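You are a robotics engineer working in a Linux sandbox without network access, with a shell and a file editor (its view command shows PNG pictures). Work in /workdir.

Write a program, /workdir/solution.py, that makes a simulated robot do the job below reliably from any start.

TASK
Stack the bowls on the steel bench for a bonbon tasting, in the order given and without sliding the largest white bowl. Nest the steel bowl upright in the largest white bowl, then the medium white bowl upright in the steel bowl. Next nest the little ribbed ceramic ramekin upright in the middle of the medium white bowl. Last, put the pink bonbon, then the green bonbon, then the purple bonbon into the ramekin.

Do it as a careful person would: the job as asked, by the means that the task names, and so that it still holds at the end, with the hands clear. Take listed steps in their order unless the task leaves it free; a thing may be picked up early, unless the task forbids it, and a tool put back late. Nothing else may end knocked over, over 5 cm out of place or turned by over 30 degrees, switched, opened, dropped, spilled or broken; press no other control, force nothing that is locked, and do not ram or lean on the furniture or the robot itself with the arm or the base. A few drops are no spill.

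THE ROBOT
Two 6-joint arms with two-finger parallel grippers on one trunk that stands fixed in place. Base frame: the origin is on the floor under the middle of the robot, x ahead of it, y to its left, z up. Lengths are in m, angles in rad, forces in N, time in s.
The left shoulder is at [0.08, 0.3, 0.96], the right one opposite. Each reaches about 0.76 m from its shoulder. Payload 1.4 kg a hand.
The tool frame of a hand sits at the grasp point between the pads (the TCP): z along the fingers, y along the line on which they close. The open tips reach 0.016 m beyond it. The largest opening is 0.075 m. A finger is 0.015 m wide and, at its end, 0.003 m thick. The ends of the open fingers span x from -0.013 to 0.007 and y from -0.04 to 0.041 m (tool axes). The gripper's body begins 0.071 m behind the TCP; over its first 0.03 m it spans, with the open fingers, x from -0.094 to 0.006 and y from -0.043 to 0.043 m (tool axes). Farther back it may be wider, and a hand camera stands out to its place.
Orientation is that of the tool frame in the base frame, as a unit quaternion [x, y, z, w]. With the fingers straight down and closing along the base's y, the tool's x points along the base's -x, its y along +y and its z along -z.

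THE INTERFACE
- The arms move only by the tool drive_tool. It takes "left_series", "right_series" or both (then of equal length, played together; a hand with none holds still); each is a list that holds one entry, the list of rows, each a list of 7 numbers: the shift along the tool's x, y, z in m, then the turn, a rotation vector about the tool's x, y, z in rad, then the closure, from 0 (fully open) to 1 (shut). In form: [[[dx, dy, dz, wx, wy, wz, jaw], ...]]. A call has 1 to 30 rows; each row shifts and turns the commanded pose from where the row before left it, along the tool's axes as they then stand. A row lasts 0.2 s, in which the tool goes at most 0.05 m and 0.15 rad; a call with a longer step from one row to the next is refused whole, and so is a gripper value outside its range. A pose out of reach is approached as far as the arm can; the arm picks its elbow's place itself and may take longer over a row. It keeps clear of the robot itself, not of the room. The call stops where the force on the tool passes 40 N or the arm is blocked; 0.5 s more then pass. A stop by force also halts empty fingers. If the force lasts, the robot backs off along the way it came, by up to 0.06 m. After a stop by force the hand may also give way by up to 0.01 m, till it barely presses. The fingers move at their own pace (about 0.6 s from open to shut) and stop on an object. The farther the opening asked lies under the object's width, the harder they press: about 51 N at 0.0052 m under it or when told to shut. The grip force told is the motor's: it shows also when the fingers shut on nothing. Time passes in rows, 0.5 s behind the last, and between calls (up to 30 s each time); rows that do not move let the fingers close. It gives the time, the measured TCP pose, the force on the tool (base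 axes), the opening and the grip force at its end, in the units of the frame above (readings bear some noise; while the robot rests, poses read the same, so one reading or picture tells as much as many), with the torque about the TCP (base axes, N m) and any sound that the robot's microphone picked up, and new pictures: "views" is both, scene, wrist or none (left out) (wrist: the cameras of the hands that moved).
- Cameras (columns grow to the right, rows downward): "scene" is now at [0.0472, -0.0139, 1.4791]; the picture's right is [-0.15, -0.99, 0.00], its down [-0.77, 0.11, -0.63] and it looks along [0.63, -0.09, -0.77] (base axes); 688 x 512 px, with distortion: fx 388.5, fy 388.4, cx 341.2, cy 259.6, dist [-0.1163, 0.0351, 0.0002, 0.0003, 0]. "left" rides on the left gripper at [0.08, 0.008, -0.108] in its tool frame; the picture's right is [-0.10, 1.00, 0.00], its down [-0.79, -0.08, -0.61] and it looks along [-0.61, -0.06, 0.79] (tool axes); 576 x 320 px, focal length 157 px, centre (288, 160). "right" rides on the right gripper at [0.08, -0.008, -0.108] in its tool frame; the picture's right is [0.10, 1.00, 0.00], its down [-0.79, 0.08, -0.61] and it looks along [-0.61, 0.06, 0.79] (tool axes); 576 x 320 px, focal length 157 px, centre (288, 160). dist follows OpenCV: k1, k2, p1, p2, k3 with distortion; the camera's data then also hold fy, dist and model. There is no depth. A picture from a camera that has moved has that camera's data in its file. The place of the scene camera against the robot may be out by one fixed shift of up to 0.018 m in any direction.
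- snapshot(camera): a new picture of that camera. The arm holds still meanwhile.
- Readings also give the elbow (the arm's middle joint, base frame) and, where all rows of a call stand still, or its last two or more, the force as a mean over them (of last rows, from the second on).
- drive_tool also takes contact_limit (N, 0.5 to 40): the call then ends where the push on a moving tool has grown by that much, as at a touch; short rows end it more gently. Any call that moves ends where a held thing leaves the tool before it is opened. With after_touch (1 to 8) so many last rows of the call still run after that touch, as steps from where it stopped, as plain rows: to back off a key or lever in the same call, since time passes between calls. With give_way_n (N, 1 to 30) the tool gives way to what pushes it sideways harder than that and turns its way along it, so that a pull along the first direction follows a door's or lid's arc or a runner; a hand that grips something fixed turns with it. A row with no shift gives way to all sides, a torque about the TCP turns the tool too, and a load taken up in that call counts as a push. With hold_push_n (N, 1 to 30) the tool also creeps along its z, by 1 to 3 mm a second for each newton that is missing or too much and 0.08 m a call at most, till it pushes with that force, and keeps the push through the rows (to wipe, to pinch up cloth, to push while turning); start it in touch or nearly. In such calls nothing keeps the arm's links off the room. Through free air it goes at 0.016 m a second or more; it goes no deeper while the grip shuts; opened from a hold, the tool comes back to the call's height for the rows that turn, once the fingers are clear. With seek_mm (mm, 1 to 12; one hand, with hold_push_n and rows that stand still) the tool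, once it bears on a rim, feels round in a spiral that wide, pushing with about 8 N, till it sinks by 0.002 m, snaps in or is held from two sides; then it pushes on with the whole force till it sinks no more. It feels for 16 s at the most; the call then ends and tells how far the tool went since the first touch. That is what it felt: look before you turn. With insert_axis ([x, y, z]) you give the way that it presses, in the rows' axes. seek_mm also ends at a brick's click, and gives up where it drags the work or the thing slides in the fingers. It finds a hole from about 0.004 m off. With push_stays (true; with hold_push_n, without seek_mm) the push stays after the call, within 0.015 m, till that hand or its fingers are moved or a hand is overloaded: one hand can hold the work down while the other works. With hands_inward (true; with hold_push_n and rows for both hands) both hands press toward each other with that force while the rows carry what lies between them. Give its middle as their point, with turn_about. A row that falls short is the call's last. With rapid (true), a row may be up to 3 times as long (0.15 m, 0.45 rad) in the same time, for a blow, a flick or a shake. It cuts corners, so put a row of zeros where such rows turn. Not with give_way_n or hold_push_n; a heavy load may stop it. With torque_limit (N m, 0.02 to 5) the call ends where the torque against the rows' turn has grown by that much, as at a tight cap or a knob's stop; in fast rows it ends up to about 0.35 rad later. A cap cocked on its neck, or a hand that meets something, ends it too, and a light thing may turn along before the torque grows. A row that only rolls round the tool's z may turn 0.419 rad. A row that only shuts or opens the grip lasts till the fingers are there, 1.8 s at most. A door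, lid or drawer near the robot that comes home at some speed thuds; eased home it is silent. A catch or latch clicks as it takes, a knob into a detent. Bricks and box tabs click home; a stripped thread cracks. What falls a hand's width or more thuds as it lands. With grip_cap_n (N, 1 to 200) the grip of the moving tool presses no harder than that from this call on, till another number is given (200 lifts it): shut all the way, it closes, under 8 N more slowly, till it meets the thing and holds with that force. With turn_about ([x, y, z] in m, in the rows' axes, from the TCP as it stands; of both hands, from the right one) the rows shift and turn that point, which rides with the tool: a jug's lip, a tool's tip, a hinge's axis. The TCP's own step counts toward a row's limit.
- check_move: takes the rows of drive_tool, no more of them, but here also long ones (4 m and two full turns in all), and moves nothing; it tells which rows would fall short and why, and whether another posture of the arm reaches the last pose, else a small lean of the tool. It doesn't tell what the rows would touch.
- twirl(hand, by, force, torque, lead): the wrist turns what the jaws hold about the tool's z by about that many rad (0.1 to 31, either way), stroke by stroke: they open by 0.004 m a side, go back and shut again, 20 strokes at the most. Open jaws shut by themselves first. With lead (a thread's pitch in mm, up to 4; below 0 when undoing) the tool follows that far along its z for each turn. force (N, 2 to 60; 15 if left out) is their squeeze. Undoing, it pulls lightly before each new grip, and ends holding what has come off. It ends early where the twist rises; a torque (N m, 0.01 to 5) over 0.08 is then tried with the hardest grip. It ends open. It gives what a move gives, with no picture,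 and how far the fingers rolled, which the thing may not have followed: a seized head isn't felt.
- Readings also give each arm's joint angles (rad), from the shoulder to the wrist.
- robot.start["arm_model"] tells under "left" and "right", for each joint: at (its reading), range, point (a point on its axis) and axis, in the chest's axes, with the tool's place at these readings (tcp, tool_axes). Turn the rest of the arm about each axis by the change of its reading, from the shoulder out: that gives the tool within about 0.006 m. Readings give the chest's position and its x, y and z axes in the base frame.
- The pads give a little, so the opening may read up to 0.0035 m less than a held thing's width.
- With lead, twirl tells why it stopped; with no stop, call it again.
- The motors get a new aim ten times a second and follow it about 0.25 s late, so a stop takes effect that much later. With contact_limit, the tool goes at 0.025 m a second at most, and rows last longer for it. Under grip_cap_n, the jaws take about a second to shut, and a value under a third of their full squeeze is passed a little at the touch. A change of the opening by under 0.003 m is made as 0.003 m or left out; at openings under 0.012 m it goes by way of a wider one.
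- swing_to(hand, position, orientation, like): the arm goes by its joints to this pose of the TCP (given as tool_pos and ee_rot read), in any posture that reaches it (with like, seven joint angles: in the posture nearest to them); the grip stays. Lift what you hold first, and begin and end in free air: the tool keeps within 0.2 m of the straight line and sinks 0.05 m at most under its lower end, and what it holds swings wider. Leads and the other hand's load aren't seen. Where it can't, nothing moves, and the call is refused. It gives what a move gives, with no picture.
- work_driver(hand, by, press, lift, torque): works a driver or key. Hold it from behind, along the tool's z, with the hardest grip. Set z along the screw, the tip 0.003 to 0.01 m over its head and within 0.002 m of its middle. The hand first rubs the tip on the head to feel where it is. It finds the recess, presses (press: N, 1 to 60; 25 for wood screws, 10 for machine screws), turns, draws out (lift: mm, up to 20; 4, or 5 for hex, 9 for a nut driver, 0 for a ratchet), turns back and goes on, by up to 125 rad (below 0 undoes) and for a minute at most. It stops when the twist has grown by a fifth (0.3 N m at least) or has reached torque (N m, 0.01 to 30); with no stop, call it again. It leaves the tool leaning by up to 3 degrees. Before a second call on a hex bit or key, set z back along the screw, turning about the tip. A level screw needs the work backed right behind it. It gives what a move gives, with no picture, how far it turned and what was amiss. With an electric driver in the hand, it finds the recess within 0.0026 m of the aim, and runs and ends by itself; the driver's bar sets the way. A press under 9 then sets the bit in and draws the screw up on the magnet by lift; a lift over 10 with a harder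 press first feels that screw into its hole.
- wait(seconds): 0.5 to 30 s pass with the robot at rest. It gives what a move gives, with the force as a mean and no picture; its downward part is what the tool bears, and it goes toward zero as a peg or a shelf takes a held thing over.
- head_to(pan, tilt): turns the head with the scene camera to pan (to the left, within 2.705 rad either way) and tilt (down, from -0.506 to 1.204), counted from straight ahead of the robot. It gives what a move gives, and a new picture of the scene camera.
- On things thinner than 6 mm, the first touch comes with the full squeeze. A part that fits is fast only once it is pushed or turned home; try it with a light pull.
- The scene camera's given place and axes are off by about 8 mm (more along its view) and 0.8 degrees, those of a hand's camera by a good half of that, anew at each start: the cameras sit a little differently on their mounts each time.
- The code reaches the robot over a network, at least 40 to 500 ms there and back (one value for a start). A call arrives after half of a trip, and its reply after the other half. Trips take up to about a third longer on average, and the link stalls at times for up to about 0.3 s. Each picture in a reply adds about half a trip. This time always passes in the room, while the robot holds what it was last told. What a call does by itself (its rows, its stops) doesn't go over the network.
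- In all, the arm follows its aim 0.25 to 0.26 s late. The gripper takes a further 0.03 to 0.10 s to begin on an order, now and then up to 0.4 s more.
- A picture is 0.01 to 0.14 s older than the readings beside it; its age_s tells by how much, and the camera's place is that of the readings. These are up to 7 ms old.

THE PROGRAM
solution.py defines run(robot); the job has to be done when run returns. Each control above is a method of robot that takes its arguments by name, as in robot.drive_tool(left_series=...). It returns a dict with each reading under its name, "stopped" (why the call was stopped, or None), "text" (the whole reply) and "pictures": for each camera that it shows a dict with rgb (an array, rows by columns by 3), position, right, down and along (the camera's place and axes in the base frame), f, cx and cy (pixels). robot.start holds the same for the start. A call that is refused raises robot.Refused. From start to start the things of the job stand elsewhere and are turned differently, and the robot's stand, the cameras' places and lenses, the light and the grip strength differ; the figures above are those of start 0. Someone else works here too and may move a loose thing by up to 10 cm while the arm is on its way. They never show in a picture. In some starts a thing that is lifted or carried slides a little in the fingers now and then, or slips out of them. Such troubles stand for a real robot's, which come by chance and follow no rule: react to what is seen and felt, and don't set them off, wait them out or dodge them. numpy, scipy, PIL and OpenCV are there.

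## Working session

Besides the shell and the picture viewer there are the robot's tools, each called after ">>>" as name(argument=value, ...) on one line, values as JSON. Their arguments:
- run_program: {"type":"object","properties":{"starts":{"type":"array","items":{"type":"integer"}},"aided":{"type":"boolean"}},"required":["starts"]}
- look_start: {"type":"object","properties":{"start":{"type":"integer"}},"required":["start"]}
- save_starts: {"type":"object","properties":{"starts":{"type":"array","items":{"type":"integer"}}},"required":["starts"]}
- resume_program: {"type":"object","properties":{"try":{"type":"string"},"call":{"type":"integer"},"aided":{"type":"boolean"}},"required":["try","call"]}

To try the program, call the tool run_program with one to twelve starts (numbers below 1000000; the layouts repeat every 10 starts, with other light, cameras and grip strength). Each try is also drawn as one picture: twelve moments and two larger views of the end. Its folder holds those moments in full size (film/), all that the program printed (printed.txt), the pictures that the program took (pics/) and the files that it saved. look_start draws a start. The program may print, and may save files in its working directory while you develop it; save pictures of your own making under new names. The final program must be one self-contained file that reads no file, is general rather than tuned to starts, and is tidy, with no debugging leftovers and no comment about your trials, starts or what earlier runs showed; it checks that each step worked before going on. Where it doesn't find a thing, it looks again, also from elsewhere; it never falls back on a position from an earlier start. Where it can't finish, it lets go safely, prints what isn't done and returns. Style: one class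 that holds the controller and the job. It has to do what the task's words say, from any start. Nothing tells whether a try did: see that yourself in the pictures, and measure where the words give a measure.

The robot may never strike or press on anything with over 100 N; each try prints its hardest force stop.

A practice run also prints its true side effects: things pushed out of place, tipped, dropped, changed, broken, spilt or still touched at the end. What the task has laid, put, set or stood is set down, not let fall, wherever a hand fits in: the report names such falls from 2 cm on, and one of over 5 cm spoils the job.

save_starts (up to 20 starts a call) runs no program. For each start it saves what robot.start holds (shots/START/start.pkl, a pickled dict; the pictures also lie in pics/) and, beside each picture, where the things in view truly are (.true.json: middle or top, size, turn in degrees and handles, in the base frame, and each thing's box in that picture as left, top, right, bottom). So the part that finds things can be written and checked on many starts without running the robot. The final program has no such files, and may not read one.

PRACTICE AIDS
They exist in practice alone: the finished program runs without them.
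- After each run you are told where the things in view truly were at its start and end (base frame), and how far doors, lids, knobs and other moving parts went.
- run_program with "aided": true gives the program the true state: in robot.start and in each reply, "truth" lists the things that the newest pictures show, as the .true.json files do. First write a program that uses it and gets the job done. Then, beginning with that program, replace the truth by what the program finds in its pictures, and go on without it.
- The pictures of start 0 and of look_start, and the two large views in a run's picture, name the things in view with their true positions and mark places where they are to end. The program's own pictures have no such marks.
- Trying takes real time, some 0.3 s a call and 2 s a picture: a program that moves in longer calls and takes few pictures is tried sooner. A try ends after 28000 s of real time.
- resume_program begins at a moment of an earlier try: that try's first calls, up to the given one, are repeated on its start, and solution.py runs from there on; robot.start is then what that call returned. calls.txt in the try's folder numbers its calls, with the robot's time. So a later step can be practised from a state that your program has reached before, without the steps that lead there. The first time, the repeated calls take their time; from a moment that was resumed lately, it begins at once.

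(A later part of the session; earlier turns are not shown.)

>>> run_program(starts=[10,11,12,13,14,15,16,17,18,19], aided=true)

```text
start 10: the program ran to its end; ended at 361 s after 265 calls; force stops 0; side effects: bonbon blackcurrant on the floor; picture: runs/011_start10/film.png
truly, at the start (base frame, m): mixing bowl middle [0.594, -0.348, 0.938], turned 139.0 degrees; mixing bowl middle [0.581, -0.038, 0.943], turned -171.0 degrees; weighing bowl middle [0.64, 0.16, 0.935], turned 0.0 degrees; ramekin middle [0.61, 0.351, 0.923], turned 132.0 degrees; heart bonbon middle [0.544, -0.197, 0.907], turned -180.0 degrees; pointed bonbon middle [0.531, 0.236, 0.912], turned -146.0 degrees; domed bonbon middle [0.517, 0.135, 0.909], turned -129.0 degrees; round bonbon middle [0.6, 0.48, 0.91], turned 0.0 degrees; domed bonbon middle [0.829, 0.385, 0.913], turned -100.0 degrees; open gift box middle [0.84, 0.23, 0.916], turned -90.0 degrees
truly, at the end (base frame, m): mixing bowl middle [0.594, -0.348, 0.938], turned 139.0 degrees; mixing bowl middle [0.581, -0.038, 0.943], turned -171.0 degrees; weighing bowl middle [0.668, 0.221, 0.935], turned 0.0 degrees; ramekin middle [0.61, 0.351, 0.923], turned 132.0 degrees; heart bonbon middle [0.543, -0.196, 0.907], turned -179.0 degrees; pointed bonbon middle [0.53, 0.23, 0.912], turned -138.0 degrees; round bonbon middle [0.6, 0.48, 0.91], turned 0.0 degrees

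start 11: the program ran to its end; ended at 338 s after 319 calls; force stops 0; side effects: none; picture: runs/011_start11/film.png
truly, at the start (base frame, m): mixing bowl middle [0.711, -0.399, 0.938], turned -163.0 degrees; mixing bowl middle [0.69, -0.06, 0.943], turned 0.0 degrees; weighing bowl middle [0.746, 0.182, 0.935], turned 87.0 degrees; ramekin middle [0.657, 0.369, 0.923], turned -126.0 degrees; heart bonbon middle [0.59, -0.182, 0.907], turned 0.0 degrees; pointed bonbon middle [0.566, 0.141, 0.912], turned -48.0 degrees; domed bonbon middle [0.627, 0.132, 0.909], turned 29.0 degrees; round bonbon middle [0.65, 0.48, 0.91], turned 0.0 degrees
truly, at the end (base frame, m): mixing bowl middle [0.711, -0.399, 0.938], turned -163.0 degrees; mixing bowl middle [0.69, -0.06, 0.943], turned 0.0 degrees; weighing bowl middle [0.746, 0.182, 0.935], turned 87.0 degrees; ramekin middle [0.657, 0.369, 0.923], turned -126.0 degrees; heart bonbon middle [0.591, -0.183, 0.908], turned 1.0 degrees; pointed bonbon middle [0.577, 0.13, 0.912], turned -54.0 degrees; domed bonbon middle [0.651, 0.103, 0.909], turned -23.0 degrees; round bonbon middle [0.65, 0.48, 0.91], turned 0.0 degrees

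start 12: the program ran to its end; ended at 382 s after 296 calls; force stops 0; side effects: none; picture: runs/011_start12/film.png
truly, at the start (base frame, m): mixing bowl middle [0.687, -0.357, 0.938], turned 92.0 degrees; mixing bowl middle [0.64, -0.06, 0.943], turned 0.0 degrees; weighing bowl middle [0.685, 0.137, 0.935], turned -83.0 degrees; ramekin middle [0.565, 0.283, 0.923], turned 87.0 degrees; heart bonbon middle [0.515, -0.287, 0.907], turned -93.0 degrees; pointed bonbon middle [0.516, 0.179, 0.912], turned 179.0 degrees; domed bonbon middle [0.527, 0.072, 0.909], turned 162.0 degrees; round bonbon middle [0.6, 0.48, 0.91], turned 0.0 degrees; domed bonbon middle [0.829, 0.385, 0.913], turned -100.0 degrees; open gift box middle [0.84, 0.23, 0.916], turned -90.0 degrees
truly, at the end (base frame, m): mixing bowl middle [0.687, -0.357, 0.938], turned 92.0 degrees; mixing bowl middle [0.642, -0.061, 0.943], turned 0.0 degrees; weighing bowl middle [0.685, 0.137, 0.935], turned -83.0 degrees; ramekin middle [0.565, 0.283, 0.923], turned 87.0 degrees; heart bonbon middle [0.513, -0.287, 0.907], turned -94.0 degrees; pointed bonbon middle [0.518, 0.177, 0.912], turned 180.0 degrees; domed bonbon middle [0.537, 0.051, 0.909], turned 160.0 degrees; round bonbon middle [0.6, 0.48, 0.91], turned 0.0 degrees

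start 13: the program ran to its end; ended at 345 s after 315 calls; force stops 0; side effects: bonbon rose broken; picture: runs/011_start13/film.png
truly, at the start (base frame, m): mixing bowl middle [0.675, -0.392, 0.938], turned 83.0 degrees; mixing bowl middle [0.584, -0.062, 0.943], turned 102.0 degrees; weighing bowl middle [0.64, 0.16, 0.935], turned 0.0 degrees; ramekin middle [0.587, 0.397, 0.923], turned -20.0 degrees; heart bonbon middle [0.601, -0.262, 0.907], turned 163.0 degrees; pointed bonbon middle [0.599, 0.286, 0.912], turned 10.0 degrees; domed bonbon middle [0.518, 0.139, 0.909], turned 81.0 degrees; round bonbon middle [0.6, 0.48, 0.91], turned 0.0 degrees; domed bonbon middle [0.829, 0.385, 0.913], turned -100.0 degrees
truly, at the end (base frame, m): mixing bowl middle [0.675, -0.392, 0.938], turned 83.0 degrees; mixing bowl middle [0.584, -0.062, 0.943], turned 102.0 degrees; weighing bowl middle [0.658, 0.161, 0.935], turned -2.0 degrees; ramekin middle [0.587, 0.397, 0.923], turned -20.0 degrees; heart bonbon middle [0.601, -0.26, 0.908], turned 165.0 degrees; pointed bonbon middle [0.592, 0.287, 0.912], turned 22.0 degrees; domed bonbon middle [0.543, 0.119, 0.909], turned 92.0 degrees; round bonbon middle [0.6, 0.48, 0.91], turned 0.0 degrees

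start 14: the program ran to its end; ended at 461 s after 327 calls; force stops 0; side effects: bonbon rose broken; picture: runs/011_start14/film.png
truly, at the start (base frame, m): mixing bowl middle [0.625, -0.5, 0.938], turned 163.0 degrees; mixing bowl middle [0.64, -0.16, 0.943], turned 0.0 degrees; weighing bowl middle [0.668, 0.123, 0.935], turned 118.0 degrees; ramekin middle [0.7, 0.347, 0.923], turned -85.0 degrees; heart bonbon middle [0.521, -0.322, 0.907], turned 30.0 degrees; pointed bonbon middle [0.526, 0.072, 0.912], turned 126.0 degrees; domed bonbon middle [0.616, -0.02, 0.909], turned 172.0 degrees; domed bonbon middle [0.829, 0.285, 0.913], turned -100.0 degrees; domed bonbon middle [0.828, 0.347, 0.913], turned -105.0 degrees; domed bonbon middle [0.826, 0.411, 0.913], turned -92.0 degrees
truly, at the end (base frame, m): mixing bowl middle [0.625, -0.5, 0.938], turned 163.0 degrees; mixing bowl middle [0.64, -0.16, 0.943], turned 0.0 degrees; weighing bowl middle [0.668, 0.123, 0.935], turned 118.0 degrees; ramekin middle [0.7, 0.347, 0.923], turned -85.0 degrees; heart bonbon middle [0.521, -0.322, 0.908], turned 29.0 degrees; pointed bonbon middle [0.518, 0.077, 0.912], turned 141.0 degrees; domed bonbon middle [0.575, 0.006, 0.909], turned 84.0 degrees

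start 15: the program ran to its end; ended at 472 s after 307 calls; force stops 0; side effects: bonbon rose broken; picture: runs/011_start15/film.png
truly, at the start (base frame, m): mixing bowl middle [0.582, -0.401, 0.938], turned -88.0 degrees; mixing bowl middle [0.64, -0.11, 0.943], turned 0.0 degrees; weighing bowl middle [0.67, 0.11, 0.935], turned -167.0 degrees; ramekin middle [0.678, 0.277, 0.923], turned 56.0 degrees; heart bonbon middle [0.531, -0.272, 0.907], turned 165.0 degrees; pointed bonbon middle [0.545, 0.321, 0.912], turned 10.0 degrees; domed bonbon middle [0.533, 0.119, 0.909], turned -101.0 degrees; round bonbon middle [0.6, 0.43, 0.91], turned 0.0 degrees; domed bonbon middle [0.829, 0.335, 0.913], turned -100.0 degrees; domed bonbon middle [0.828, 0.397, 0.913], turned -105.0 degrees
truly, at the end (base frame, m): mixing bowl middle [0.582, -0.401, 0.938], turned -88.0 degrees; mixing bowl middle [0.64, -0.11, 0.943], turned 0.0 degrees; weighing bowl middle [0.67, 0.11, 0.935], turned -167.0 degrees; ramekin middle [0.678, 0.277, 0.923], turned 56.0 degrees; heart bonbon middle [0.531, -0.269, 0.908], turned 164.0 degrees; pointed bonbon middle [0.542, 0.321, 0.912], turned 17.0 degrees; domed bonbon middle [0.53, 0.099, 0.909], turned -56.0 degrees; round bonbon middle [0.6, 0.43, 0.91], turned 0.0 degrees

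start 16: the program ran to its end; ended at 320 s after 223 calls; force stops 0; side effects: none; picture: runs/011_start16/film.png
truly, at the start (base frame, m): mixing bowl middle [0.677, -0.273, 0.938], turned -109.0 degrees; mixing bowl middle [0.64, -0.01, 0.943], turned 0.0 degrees; weighing bowl middle [0.67, 0.207, 0.935], turned 66.0 degrees; ramekin middle [0.61, 0.399, 0.923], turned 179.0 degrees; heart bonbon middle [0.633, -0.135, 0.907], turned 0.0 degrees; pointed bonbon middle [0.513, 0.17, 0.912], turned 179.0 degrees; domed bonbon middle [0.525, 0.124, 0.909], turned -177.0 degrees; round bonbon middle [0.6, 0.53, 0.91], turned 0.0 degrees; open gift box middle [0.84, 0.28, 0.916], turned -90.0 degrees
truly, at the end (base frame, m): mixing bowl middle [0.677, -0.273, 0.938], turned -109.0 degrees; mixing bowl middle [0.642, -0.012, 0.943], turned 0.0 degrees; weighing bowl middle [0.67, 0.207, 0.935], turned 66.0 degrees; ramekin middle [0.61, 0.399, 0.923], turned 179.0 degrees; heart bonbon middle [0.633, -0.135, 0.907], turned 0.0 degrees; pointed bonbon middle [0.513, 0.17, 0.912], turned 179.0 degrees; domed bonbon middle [0.52, 0.123, 0.909], turned 174.0 degrees; round bonbon middle [0.6, 0.53, 0.91], turned 0.0 degrees; chocolate jug middle [0.857, -0.209, 0.955], turned 81.0 degrees; bar mould middle [0.83, 0.05, 0.912], turned -90.0 degrees
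s.trial('right', PINK, 32, 0, 2, [10, 13, 16, 19, 22, 26, 30, 36, 44, 200][k], 0)
    ~~~~~~~^^^^^^^^^^^^^^^^^^^^^^^^^^^^^^^^^^^^^^^^^^^^^^^^^^^^^^^^^^^^^^^^^^^^^^^^^^
  File "solution.py", line 1347, in trial
    g0, pitch = s.grip_at(hand, name, pitch)
                ~~~~~~~~~^^^^^^^^^^^^^^^^^^^
  File "solution.py", line 1344, in grip_at
    raise RuntimeError('no grip')
RuntimeError: no grip

start 17: the program ran to its end; ended at 393 s after 313 calls; force stops 0; side effects: bonbon rose broken; picture: runs/011_start17/film.png
truly, at the start (base frame, m): mixing bowl middle [0.707, -0.208, 0.938], turned -89.0 degrees; mixing bowl middle [0.69, -0.01, 0.943], turned 0.0 degrees; weighing bowl middle [0.722, 0.205, 0.935], turned -177.0 degrees; ramekin middle [0.74, 0.437, 0.923], turned -65.0 degrees; heart bonbon middle [0.575, -0.195, 0.907], turned 100.0 degrees; pointed bonbon middle [0.588, 0.367, 0.912], turned 32.0 degrees; domed bonbon middle [0.565, 0.123, 0.909], turned -16.0 degrees; round bonbon middle [0.65, 0.53, 0.91], turned 0.0 degrees
truly, at the end (base frame, m): mixing bowl middle [0.707, -0.208, 0.938], turned -89.0 degrees; mixing bowl middle [0.69, -0.01, 0.943], turned 0.0 degrees; weighing bowl middle [0.722, 0.205, 0.935], turned -177.0 degrees; ramekin middle [0.74, 0.437, 0.923], turned -65.0 degrees; heart bonbon middle [0.576, -0.194, 0.908], turned 104.0 degrees; pointed bonbon middle [0.626, 0.276, 0.912], turned 44.0 degrees; domed bonbon middle [0.577, 0.118, 0.909], turned -16.0 degrees; round bonbon middle [0.65, 0.53, 0.91], turned 0.0 degrees

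start 18: the program ran to its end; ended at 411 s after 314 calls; force stops 0; side effects: bonbon rose broken; picture: runs/011_start18/film.png
truly, at the start (base frame, m): mixing bowl middle [0.722, -0.327, 0.938], turned -11.0 degrees; mixing bowl middle [0.647, -0.088, 0.943], turned 173.0 degrees; weighing bowl middle [0.713, 0.152, 0.935], turned -87.0 degrees; ramekin middle [0.682, 0.343, 0.923], turned 148.0 degrees; heart bonbon middle [0.562, -0.251, 0.907], turned -98.0 degrees; pointed bonbon middle [0.568, 0.348, 0.912], turned -4.0 degrees; domed bonbon middle [0.598, 0.166, 0.909], turned -124.0 degrees; round bonbon middle [0.65, 0.48, 0.91], turned 0.0 degrees
truly, at the end (base frame, m): mixing bowl middle [0.722, -0.327, 0.938], turned -11.0 degrees; mixing bowl middle [0.647, -0.088, 0.943], turned 173.0 degrees; weighing bowl middle [0.716, 0.151, 0.935], turned -86.0 degrees; ramekin middle [0.682, 0.343, 0.923], turned 148.0 degrees; heart bonbon middle [0.56, -0.249, 0.907], turned -101.0 degrees; pointed bonbon middle [0.571, 0.348, 0.912], turned -7.0 degrees; domed bonbon middle [0.596, 0.112, 0.909], turned -151.0 degrees; round bonbon middle [0.65, 0.48, 0.91], turned 0.0 degrees

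start 19: the program ran to its end; ended at 123 s after 71 calls; force stops 0; side effects: bonbon rose broken; picture: runs/011_start19/film.png
truly, at the start (base frame, m): mixing bowl middle [0.648, -0.429, 0.938], turned -72.0 degrees; mixing bowl middle [0.64, -0.11, 0.943], turned 0.0 degrees; weighing bowl middle [0.64, 0.11, 0.935], turned 0.0 degrees; ramekin middle [0.567, 0.324, 0.923], turned 75.0 degrees; heart bonbon middle [0.524, -0.238, 0.907], turned 177.0 degrees; pointed bonbon middle [0.634, 0.218, 0.912], turned -79.0 degrees; domed bonbon middle [0.517, 0.081, 0.909], turned -146.0 degrees; round bonbon middle [0.6, 0.43, 0.91], turned 0.0 degrees; domed bonbon middle [0.829, 0.335, 0.913], turned -100.0 degrees; domed bonbon middle [0.828, 0.397, 0.913], turned -105.0 degrees
truly, at the end (base frame, m): mixing bowl middle [0.648, -0.429, 0.938], turned -72.0 degrees; mixing bowl middle [0.64, -0.11, 0.943], turned 0.0 degrees; weighing bowl middle [0.64, 0.11, 0.935], turned 0.0 degrees; ramekin middle [0.567, 0.324, 0.923], turned 75.0 degrees; heart bonbon middle [0.519, -0.235, 0.907], turned -171.0 degrees; pointed bonbon middle [0.646, 0.296, 0.912], turned -82.0 degrees; domed bonbon middle [0.517, 0.081, 0.909], turned -146.0 degrees; round bonbon middle [0.6, 0.43, 0.91], turned 0.0 degrees
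```

```bash
cd /workdir/runs; for s in 10 11 12 13 14 15 16 17 18 19; do grep -h -E "^TRIAL pur" 011_start$s/dev.txt | sed "s/^TRIAL pur l/$s/" ; done | awk '{printf "%s %-4s p%s e%-2s h%-2s c%s | %5s %5s %5s | d %4s %4s | o %s %s F %s | up %s mv %s y%s t%s,%s\n",$1,$2,$4,$6,$8,$10,$12,$13,$14,$16,$17,$19,$21,$25,$27,$29,$31,$33,$34}' | sort -k3,3 -k8,8n; grep -h "^ERR" 011_start1*/dev.txt | sort | uniq -c; grep -h "TRIAL pin" 011_start1*/dev.txt | cut -c1-150
```

```text
16 f6   p16 e-4 h2  c9 |  -2.7   0.2   3.6 | d -0.1  0.5 | o 26.2 26.0 F 7.0 | up 17 mv 2 y198 t0,1
13 f6   p16 e4  h-4 c5 |   5.2  -0.0   3.9 | d  1.2  0.0 | o 20.0 20.0 F 0.2 | up 0 mv -3 y91 t0,0
15 f6   p32 e0  h2  c5 |  -0.2  -1.0   4.5 | d  1.0  0.2 | o 26.5 26.5 F 5.1 | up 17 mv 0 y334 t0,0
18 f6   p32 e0  h-4 c5 |   1.2   1.2   3.2 | d  0.8 -0.3 | o 19.2 19.2 F 0.1 | up 0 mv -6 y286 t0,0
12 f6   p32 e4  h-4 c5 |   4.1   0.5   1.5 | d  1.2  0.2 | o 18.4 18.4 F 0.0 | up 0 mv -6 y237 t0,0
11 f6   p48 e-4 h2  c9 |  -3.6   0.8   2.5 | d  0.8 -1.3 | o 19.0 19.0 F 0.1 | up 0 mv 21 y84 t0,0
10 f7   p48 e-4 h-4 c5 |  -2.8   0.4   3.0 | d  0.3 -0.2 | o 40.8 29.7 F 0.0 | up 0 mv 0 y291 t0,0
14 f6   p48 e0  h2  c9 |   2.2   0.2   3.0 | d  1.7  1.5 | o 19.6 19.6 F 0.1 | up 0 mv -7 y202 t0,0
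17 f6   p48 e4  h2  c9 |   4.3   0.8   2.7 | d  1.4 -0.0 | o 21.5 21.7 F 10.3 | up 11 mv -1 y44 t0,0
13 f18  p16 e-8 h-4 c5 |  -5.9  -0.2   2.6 | d -0.6  2.7 | o 23.8 22.5 F 6.8 | up 13 mv 0 y90 t0,0
16 f32  p16 e-4 h-4 c9 |  -2.2  -0.5   3.8 | d -0.0 -0.2 | o 26.0 26.0 F 7.8 | up 14 mv -0 y205 t0,0
15 f21  p16 e0  h-4 c5 |  -1.1   0.6   4.6 | d  3.2  2.1 | o 19.0 19.0 F 0.1 | up 0 mv -6 y302 t0,0
15 f33  p16 e0  h2  c5 |  -0.0  -0.2   4.9 | d  0.5 -0.1 | o 26.2 26.2 F 7.0 | up 7 mv -3 y329 t0,1
10 f26  p16 e0  h2  c5 |   1.5  -0.3   5.8 | d  0.0 -1.0 | o 25.7 25.7 F 4.8 | up 13 mv 1 y259 t0,1
16 f46  p16 e4  h2  c9 |   5.1  -0.4   3.1 | d  0.6  3.8 | o 19.6 19.6 F 0.0 | up 0 mv -1 y195 t0,0
16 f19  p16 e4  h-4 c9 |   8.7  -1.2   6.2 | d -2.6 -2.4 | o 18.7 18.7 F 0.1 | up 0 mv -4 y208 t0,0
12 f10  p19 e-4 h-4 c9 |  -2.3  -0.2   2.5 | d -0.1  1.8 | o 26.8 26.8 F 5.6 | up 24 mv 2 y194 t0,1
13 f41  p19 e0  h-4 c9 |  -0.7  -0.5   3.2 | d  2.4  0.7 | o 25.0 18.5 F 0.0 | up 0 mv -1 y92 t0,0
12 f21  p19 e4  h-4 c9 |   5.8  -0.2   2.7 | d  2.7 -0.5 | o 19.3 19.3 F 0.0 | up 0 mv -3 y181 t0,0
12 f33  p22 e0  h-4 c5 |  -0.3   0.3   3.7 | d  0.1  2.0 | o 24.7 24.7 F 5.9 | up 18 mv 0 y195 t0,0
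18 f33  p25 e-8 h2  c5 |  -5.5   0.2   6.0 | d  1.9  5.0 | o 19.8 19.8 F 0.0 | up 0 mv 9 y216 t0,0
17 f14  p25 e4  h-4 c5 |   4.9  -1.2   2.4 | d  1.7  0.3 | o 19.4 19.4 F 0.0 | up 0 mv -4 y341 t0,0
17 f38  p28 e0  h-4 c9 |  -0.3  -0.4   2.7 | d  3.7  0.2 | o 19.1 19.1 F 0.0 | up 0 mv -8 y6 t0,0
18 f21  p28 e0  h-4 c5 |   2.9   0.4   2.4 | d -0.9  0.2 | o 23.1 23.1 F 3.7 | up 14 mv -3 y235 t0,0
17 f26  p28 e4  h-4 c9 |   4.8  -0.3   2.5 | d  0.6 -0.3 | o 21.7 21.6 F 10.8 | up 13 mv -1 y2 t0,1
15 f29  p32 e-8 h2  c5 |  -7.7   0.1   4.7 | d -0.1  0.2 | o 25.8 25.8 F 5.9 | up 17 mv 0 y18 t0,0
15 f17  p32 e-8 h-4 c5 |  -7.3  -0.5   4.5 | d  0.1 -0.4 | o 41.1 28.2 F 0.1 | up 0 mv 0 y351 t0,0
18 f41  p32 e-8 h2  c9 |  -6.6  -0.0   3.8 | d -0.9  1.5 | o 25.8 25.8 F 6.0 | up 14 mv -1 y246 t0,3
16 f28  p32 e-4 h2  c9 |  -4.1   1.0   3.7 | d  1.3  1.2 | o 25.1 25.1 F 8.5 | up 16 mv 1 y266 t0,0
13 f37  p32 e-4 h-4 c9 |  -3.3  -0.1   3.0 | d  4.7  1.5 | o 24.3 24.3 F 8.0 | up 16 mv 5 y138 t0,0
17 f34  p32 e-4 h-4 c5 |  -2.3   1.0   3.0 | d  1.9  0.9 | o 24.8 24.8 F 8.3 | up 12 mv -0 y37 t0,0
10 f22  p32 e0  h2  c9 |   0.3  -0.1   4.0 | d  1.2  1.1 | o 20.8 19.2 F 0.0 | up 0 mv -4 y309 t0,0
16 f15  p32 e0  h-4 c5 |   0.7   0.2   3.1 | d  1.4 -0.3 | o 23.5 23.5 F 5.5 | up 12 mv -2 y259 t0,0
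12 f41  p32 e0  h2  c5 |   1.1   1.3   3.9 | d -0.1 -2.6 | o 28.1 28.1 F 4.2 | up 19 mv 1 y225 t0,0
18 f29  p32 e0  h-4 c9 |   1.2  -0.4   2.5 | d  1.8  1.1 | o 24.9 24.9 F 6.4 | up 15 mv 0 y246 t0,1
15 f41  p32 e4  h-4 c9 |   4.1   0.2   4.7 | d -0.1 -0.5 | o 18.7 18.7 F 0.1 | up 0 mv -4 y18 t0,0
17 f10  p32 e4  h2  c9 |   4.2  -0.7   3.1 | d  1.5 -0.3 | o 19.0 19.0 F 0.0 | up 0 mv -3 y27 t0,0
13 f14  p32 e4  h2  c5 |   4.5  -0.3   3.4 | d  1.9 -0.2 | o 19.2 19.2 F 0.0 | up 0 mv -3 y144 t0,0
16 f42  p32 e4  h-4 c9 |   4.9  -0.5   2.4 | d  1.9 -0.7 | o 20.5 20.2 F 0.1 | up 0 mv -2 y254 t0,0
17 f22  p32 e4  h-4 c5 |   5.0   1.6   3.0 | d  1.5 -0.1 | o 19.1 19.1 F 0.0 | up 0 mv -3 y25 t0,0
18 f17  p32 e4  h-4 c5 |   5.3  -0.7   2.7 | d -1.5  0.5 | o 18.3 18.3 F 0.0 | up 0 mv -5 y249 t0,0
11 f10  p35 e4  h-4 c5 |   5.8   0.2   1.8 | d  3.1  0.1 | o 19.1 19.1 F 0.1 | up 0 mv -1 y54 t0,0
11 f26  p37 e-4 h2  c9 |  -2.9  -0.8   8.1 | d  2.8 -3.4 | o 24.1 24.1 F 7.1 | up 7 mv 1 y40 t0,1
11 f14  p37 e4  h2  c5 |   4.6   0.5   1.6 | d  3.5 -0.1 | o 19.1 19.0 F 0.1 | up 0 mv -2 y48 t0,0
11 f22  p38 e-4 h2  c5 |  -4.2  -0.8   3.0 | d  1.7  4.1 | o 19.0 19.0 F 0.1 | up 0 mv 15 y50 t0,0
11 f34  p41 e4  h2  c9 |   3.6  -0.1   1.3 | d  0.5  0.2 | o 25.6 25.6 F 8.2 | up 4 mv -2 y22 t0,0
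14 f34  p41 e4  h-4 c5 |   5.1  -0.6   3.9 | d  1.7  0.4 | o 19.1 19.1 F 0.0 | up 0 mv -6 y153 t0,0
14 f26  p43 e-8 h2  c9 |  -7.6  -1.2   3.6 | d  1.6  0.2 | o 18.9 18.9 F 0.1 | up 0 mv 15 y136 t0,0
11 f38  p43 e4  h-4 c5 |   4.6   0.9   1.3 | d  1.9  0.9 | o 18.8 18.8 F 0.1 | up 0 mv -5 y21 t0,0
14 f38  p43 e4  h-4 c5 |   6.3   0.4   4.0 | d -0.3  2.0 | o 18.2 18.2 F 0.1 | up 0 mv -4 y143 t0,0
14 f14  p46 e4  h-4 c5 |   5.7   0.5   2.9 | d  2.1  0.2 | o 19.1 19.1 F 0.0 | up 0 mv -3 y189 t0,0
14 f22  p47 e0  h2  c9 |   0.9   0.4   3.5 | d  2.7  2.6 | o 17.0 19.3 F 0.0 | up 0 mv -37 y181 t0,0
12 f25  p48 e-8 h2  c5 |  -8.7  -0.2   1.9 | d  1.6 -0.7 | o 18.7 18.7 F 0.0 | up 0 mv 9 y221 t0,0
13 f10  p48 e-8 h-4 c9 |  -8.7   2.7   2.9 | d  1.2 -0.3 | o 38.0 25.5 F 0.0 | up 0 mv 0 y141 t0,0
11 f30  p48 e-8 h-4 c9 |  -7.7   0.4   1.3 | d  1.1  0.1 | o 18.1 18.0 F 0.1 | up 0 mv 12 y53 t0,0
18 f37  p48 e-8 h-4 c5 |  -7.6   1.2   1.9 | d  1.2 -0.1 | o 20.1 20.1 F 0.0 | up 0 mv 7 y257 t0,0
15 f25  p48 e-8 h-4 c5 |  -7.4   0.3   3.9 | d  2.4 -0.0 | o 18.7 18.4 F 0.0 | up 0 mv 13 y354 t0,0
17 f30  p48 e-8 h-4 c9 |  -6.6   0.8   2.0 | d  0.3  0.1 | o 41.4 21.4 F 0.0 | up 0 mv 0 y35 t0,0
14 f30  p48 e-8 h2  c5 |  -6.3  -0.7   4.2 | d  1.2 -0.3 | o 18.2 18.2 F 0.0 | up 0 mv 11 y171 t0,0
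13 f33  p48 e-4 h2  c9 |  -4.3  -0.6   3.4 | d  1.8  1.1 | o 19.2 19.2 F 0.1 | up 0 mv 11 y133 t0,0
15 f37  p48 e-4 h-4 c5 |  -4.2   0.7   3.2 | d  1.0 -0.2 | o 26.2 26.2 F 6.6 | up 9 mv -0 y14 t0,0
18 f25  p48 e-4 h-4 c5 |  -3.7  -0.6   2.0 | d  1.6  0.8 | o 26.7 26.7 F 3.2 | up 8 mv 1 y260 t0,1
11 f18  p48 e-4 h2  c5 |  -3.4   0.4   3.3 | d  1.4 -1.9 | o 25.9 25.9 F 7.7 | up 12 mv -1 y75 t0,1
17 f18  p48 e-4 h-4 c9 |  -3.1   0.5   1.9 | d  1.5 -0.1 | o 36.0 20.9 F 0.1 | up 0 mv 0 y38 t0,0
17 f42  p48 e-4 h-4 c9 |  -1.7   0.3   2.4 | d  3.5  1.6 | o 23.8 23.6 F 10.5 | up 11 mv -2 y44 t0,1
10 f18  p48 e0  h2  c9 |  -0.5  -0.2   3.1 | d  0.4 -0.1 | o 26.7 26.7 F 6.2 | up 12 mv -1 y304 t0,1
12 f37  p48 e0  h-4 c9 |   1.2   0.6   1.1 | d  0.8  0.3 | o 24.5 24.1 F 5.8 | up 7 mv -5 y224 t0,1
14 f18  p48 e0  h-4 c5 |   1.3   1.6   3.2 | d  2.2  3.7 | o 18.4 18.4 F 0.0 | up 0 mv -5 y186 t0,0
13 f22  p48 e0  h-4 c5 |   1.7  -0.0   2.8 | d  3.0  0.9 | o 24.0 18.5 F 0.0 | up 0 mv -3 y136 t0,0
18 f13  p48 e0  h2  c9 |   2.8  -0.7   2.9 | d  0.6 -0.4 | o 20.1 20.1 F 7.6 | up 8 mv -7 y286 t0,1
14 f42  p48 e4  h2  c9 |   4.7   0.8   5.5 | d  1.1  0.1 | o 18.2 18.2 F 0.0 | up 0 mv -7 y155 t0,0
11 f42  p48 e4  h-4 c5 |   4.8   1.1   1.2 | d  0.5 -0.1 | o 25.6 25.6 F 7.8 | up 13 mv 1 y22 t0,0
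14 f10  p50 e0  h2  c9 |   1.5  -0.2   4.6 | d  1.5  1.7 | o 20.7 18.6 F 0.0 | up 0 mv -5 y184 t0,0
      4 ERR Not seen where expected: green bonbon.
      1 ERR Not seen where expected: medium white bowl.
      9 ERR Not seen where expected: purple bonbon.
      6 ERR The left arm stopped: stopped in row 1 (left hand): the held thing left the tool; the commanded pose is now the measured one
      1 ERR The left arm stopped: stopped in row 4 (left hand): the held thing left the tool; the commanded pose is now the measured one
      1 ERR no grip
TRIAL pin r f53 pitch 32 e 0 h0 2 cap 10 rel 1.0 -0.0 3.7 d -0.1 -1.6 o 24.8 24.6 24.6 F 7.4 9.8 10.0 up 15 mv -1 yaw 135 tilt 0 0 lost 0
TRIAL pin r f58 pitch 32 e 0 h0 2 cap 13 rel 3.5 -1.9 4.1 d -1.7 1.3 o 25.8 25.7 25.7 F 10.4 10.3 9.8 up 11 mv -0 yaw 325 tilt 0 1 lost 0
TRIAL pin r f58 pitch 32 e 0 h0 2 cap 16 rel 1.2 -0.5 3.6 d -0.3 -0.4 o 26.5 25.7 25.7 F 12.1 12.7 13.3 up 13 mv 0 yaw 212 tilt 0 0 lost 0
TRIAL pin r f58 pitch 32 e 0 h0 2 cap 19 rel -0.1 0.4 2.6 d 0.3 1.1 o 26.0 23.2 22.5 F 13.3 16.1 16.0 up 18 mv -1 yaw 123 tilt 0 0 lost 0
TRIAL pin r f59 pitch 32 e 0 h0 2 cap 22 rel 1.6 -1.0 4.0 d 0.3 0.2 o 26.5 24.6 23.9 F 16.4 16.8 17.2 up 16 mv 0 yaw 345 tilt 0 0 lost 0
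TRIAL pin r f58 pitch 32 e 0 h0 2 cap 26 rel 1.1 0.8 4.3 d 0.6 -0.1 o 22.8 19.0 18.7 F 19.9 21.8 22.2 up 10 mv 0 yaw 140 tilt 0 1 lost 0
TRIAL pin r f59 pitch 32 e 0 h0 2 cap 36 rel 4.5 -0.4 8.8 d -0.7 -0.5 o 20.9 16.2 15.6 F 21.3 29.5 29.9 up 19 mv 2 yaw 45 tilt 0 1 lost 0
TRIAL pin r f58 pitch 32 e 0 h0 2 cap 44 rel 2.9 1.6 1.8 d -0.0 0.5 o 21.3 14.1 13.5 F 23.3 35.1 30.9 up 13 mv 0 yaw 212 tilt 0 1 lost 0
TRIAL pin r f16 pitch 32 e 0 h0 2 cap 200 rel 1.6 1.3 4.8 d 1.7 -0.4 o 14.8 13.3 13.0 F 36.7 38.9 38.8 up 16 mv 1 yaw 117 tilt 0 1 lost 0
```

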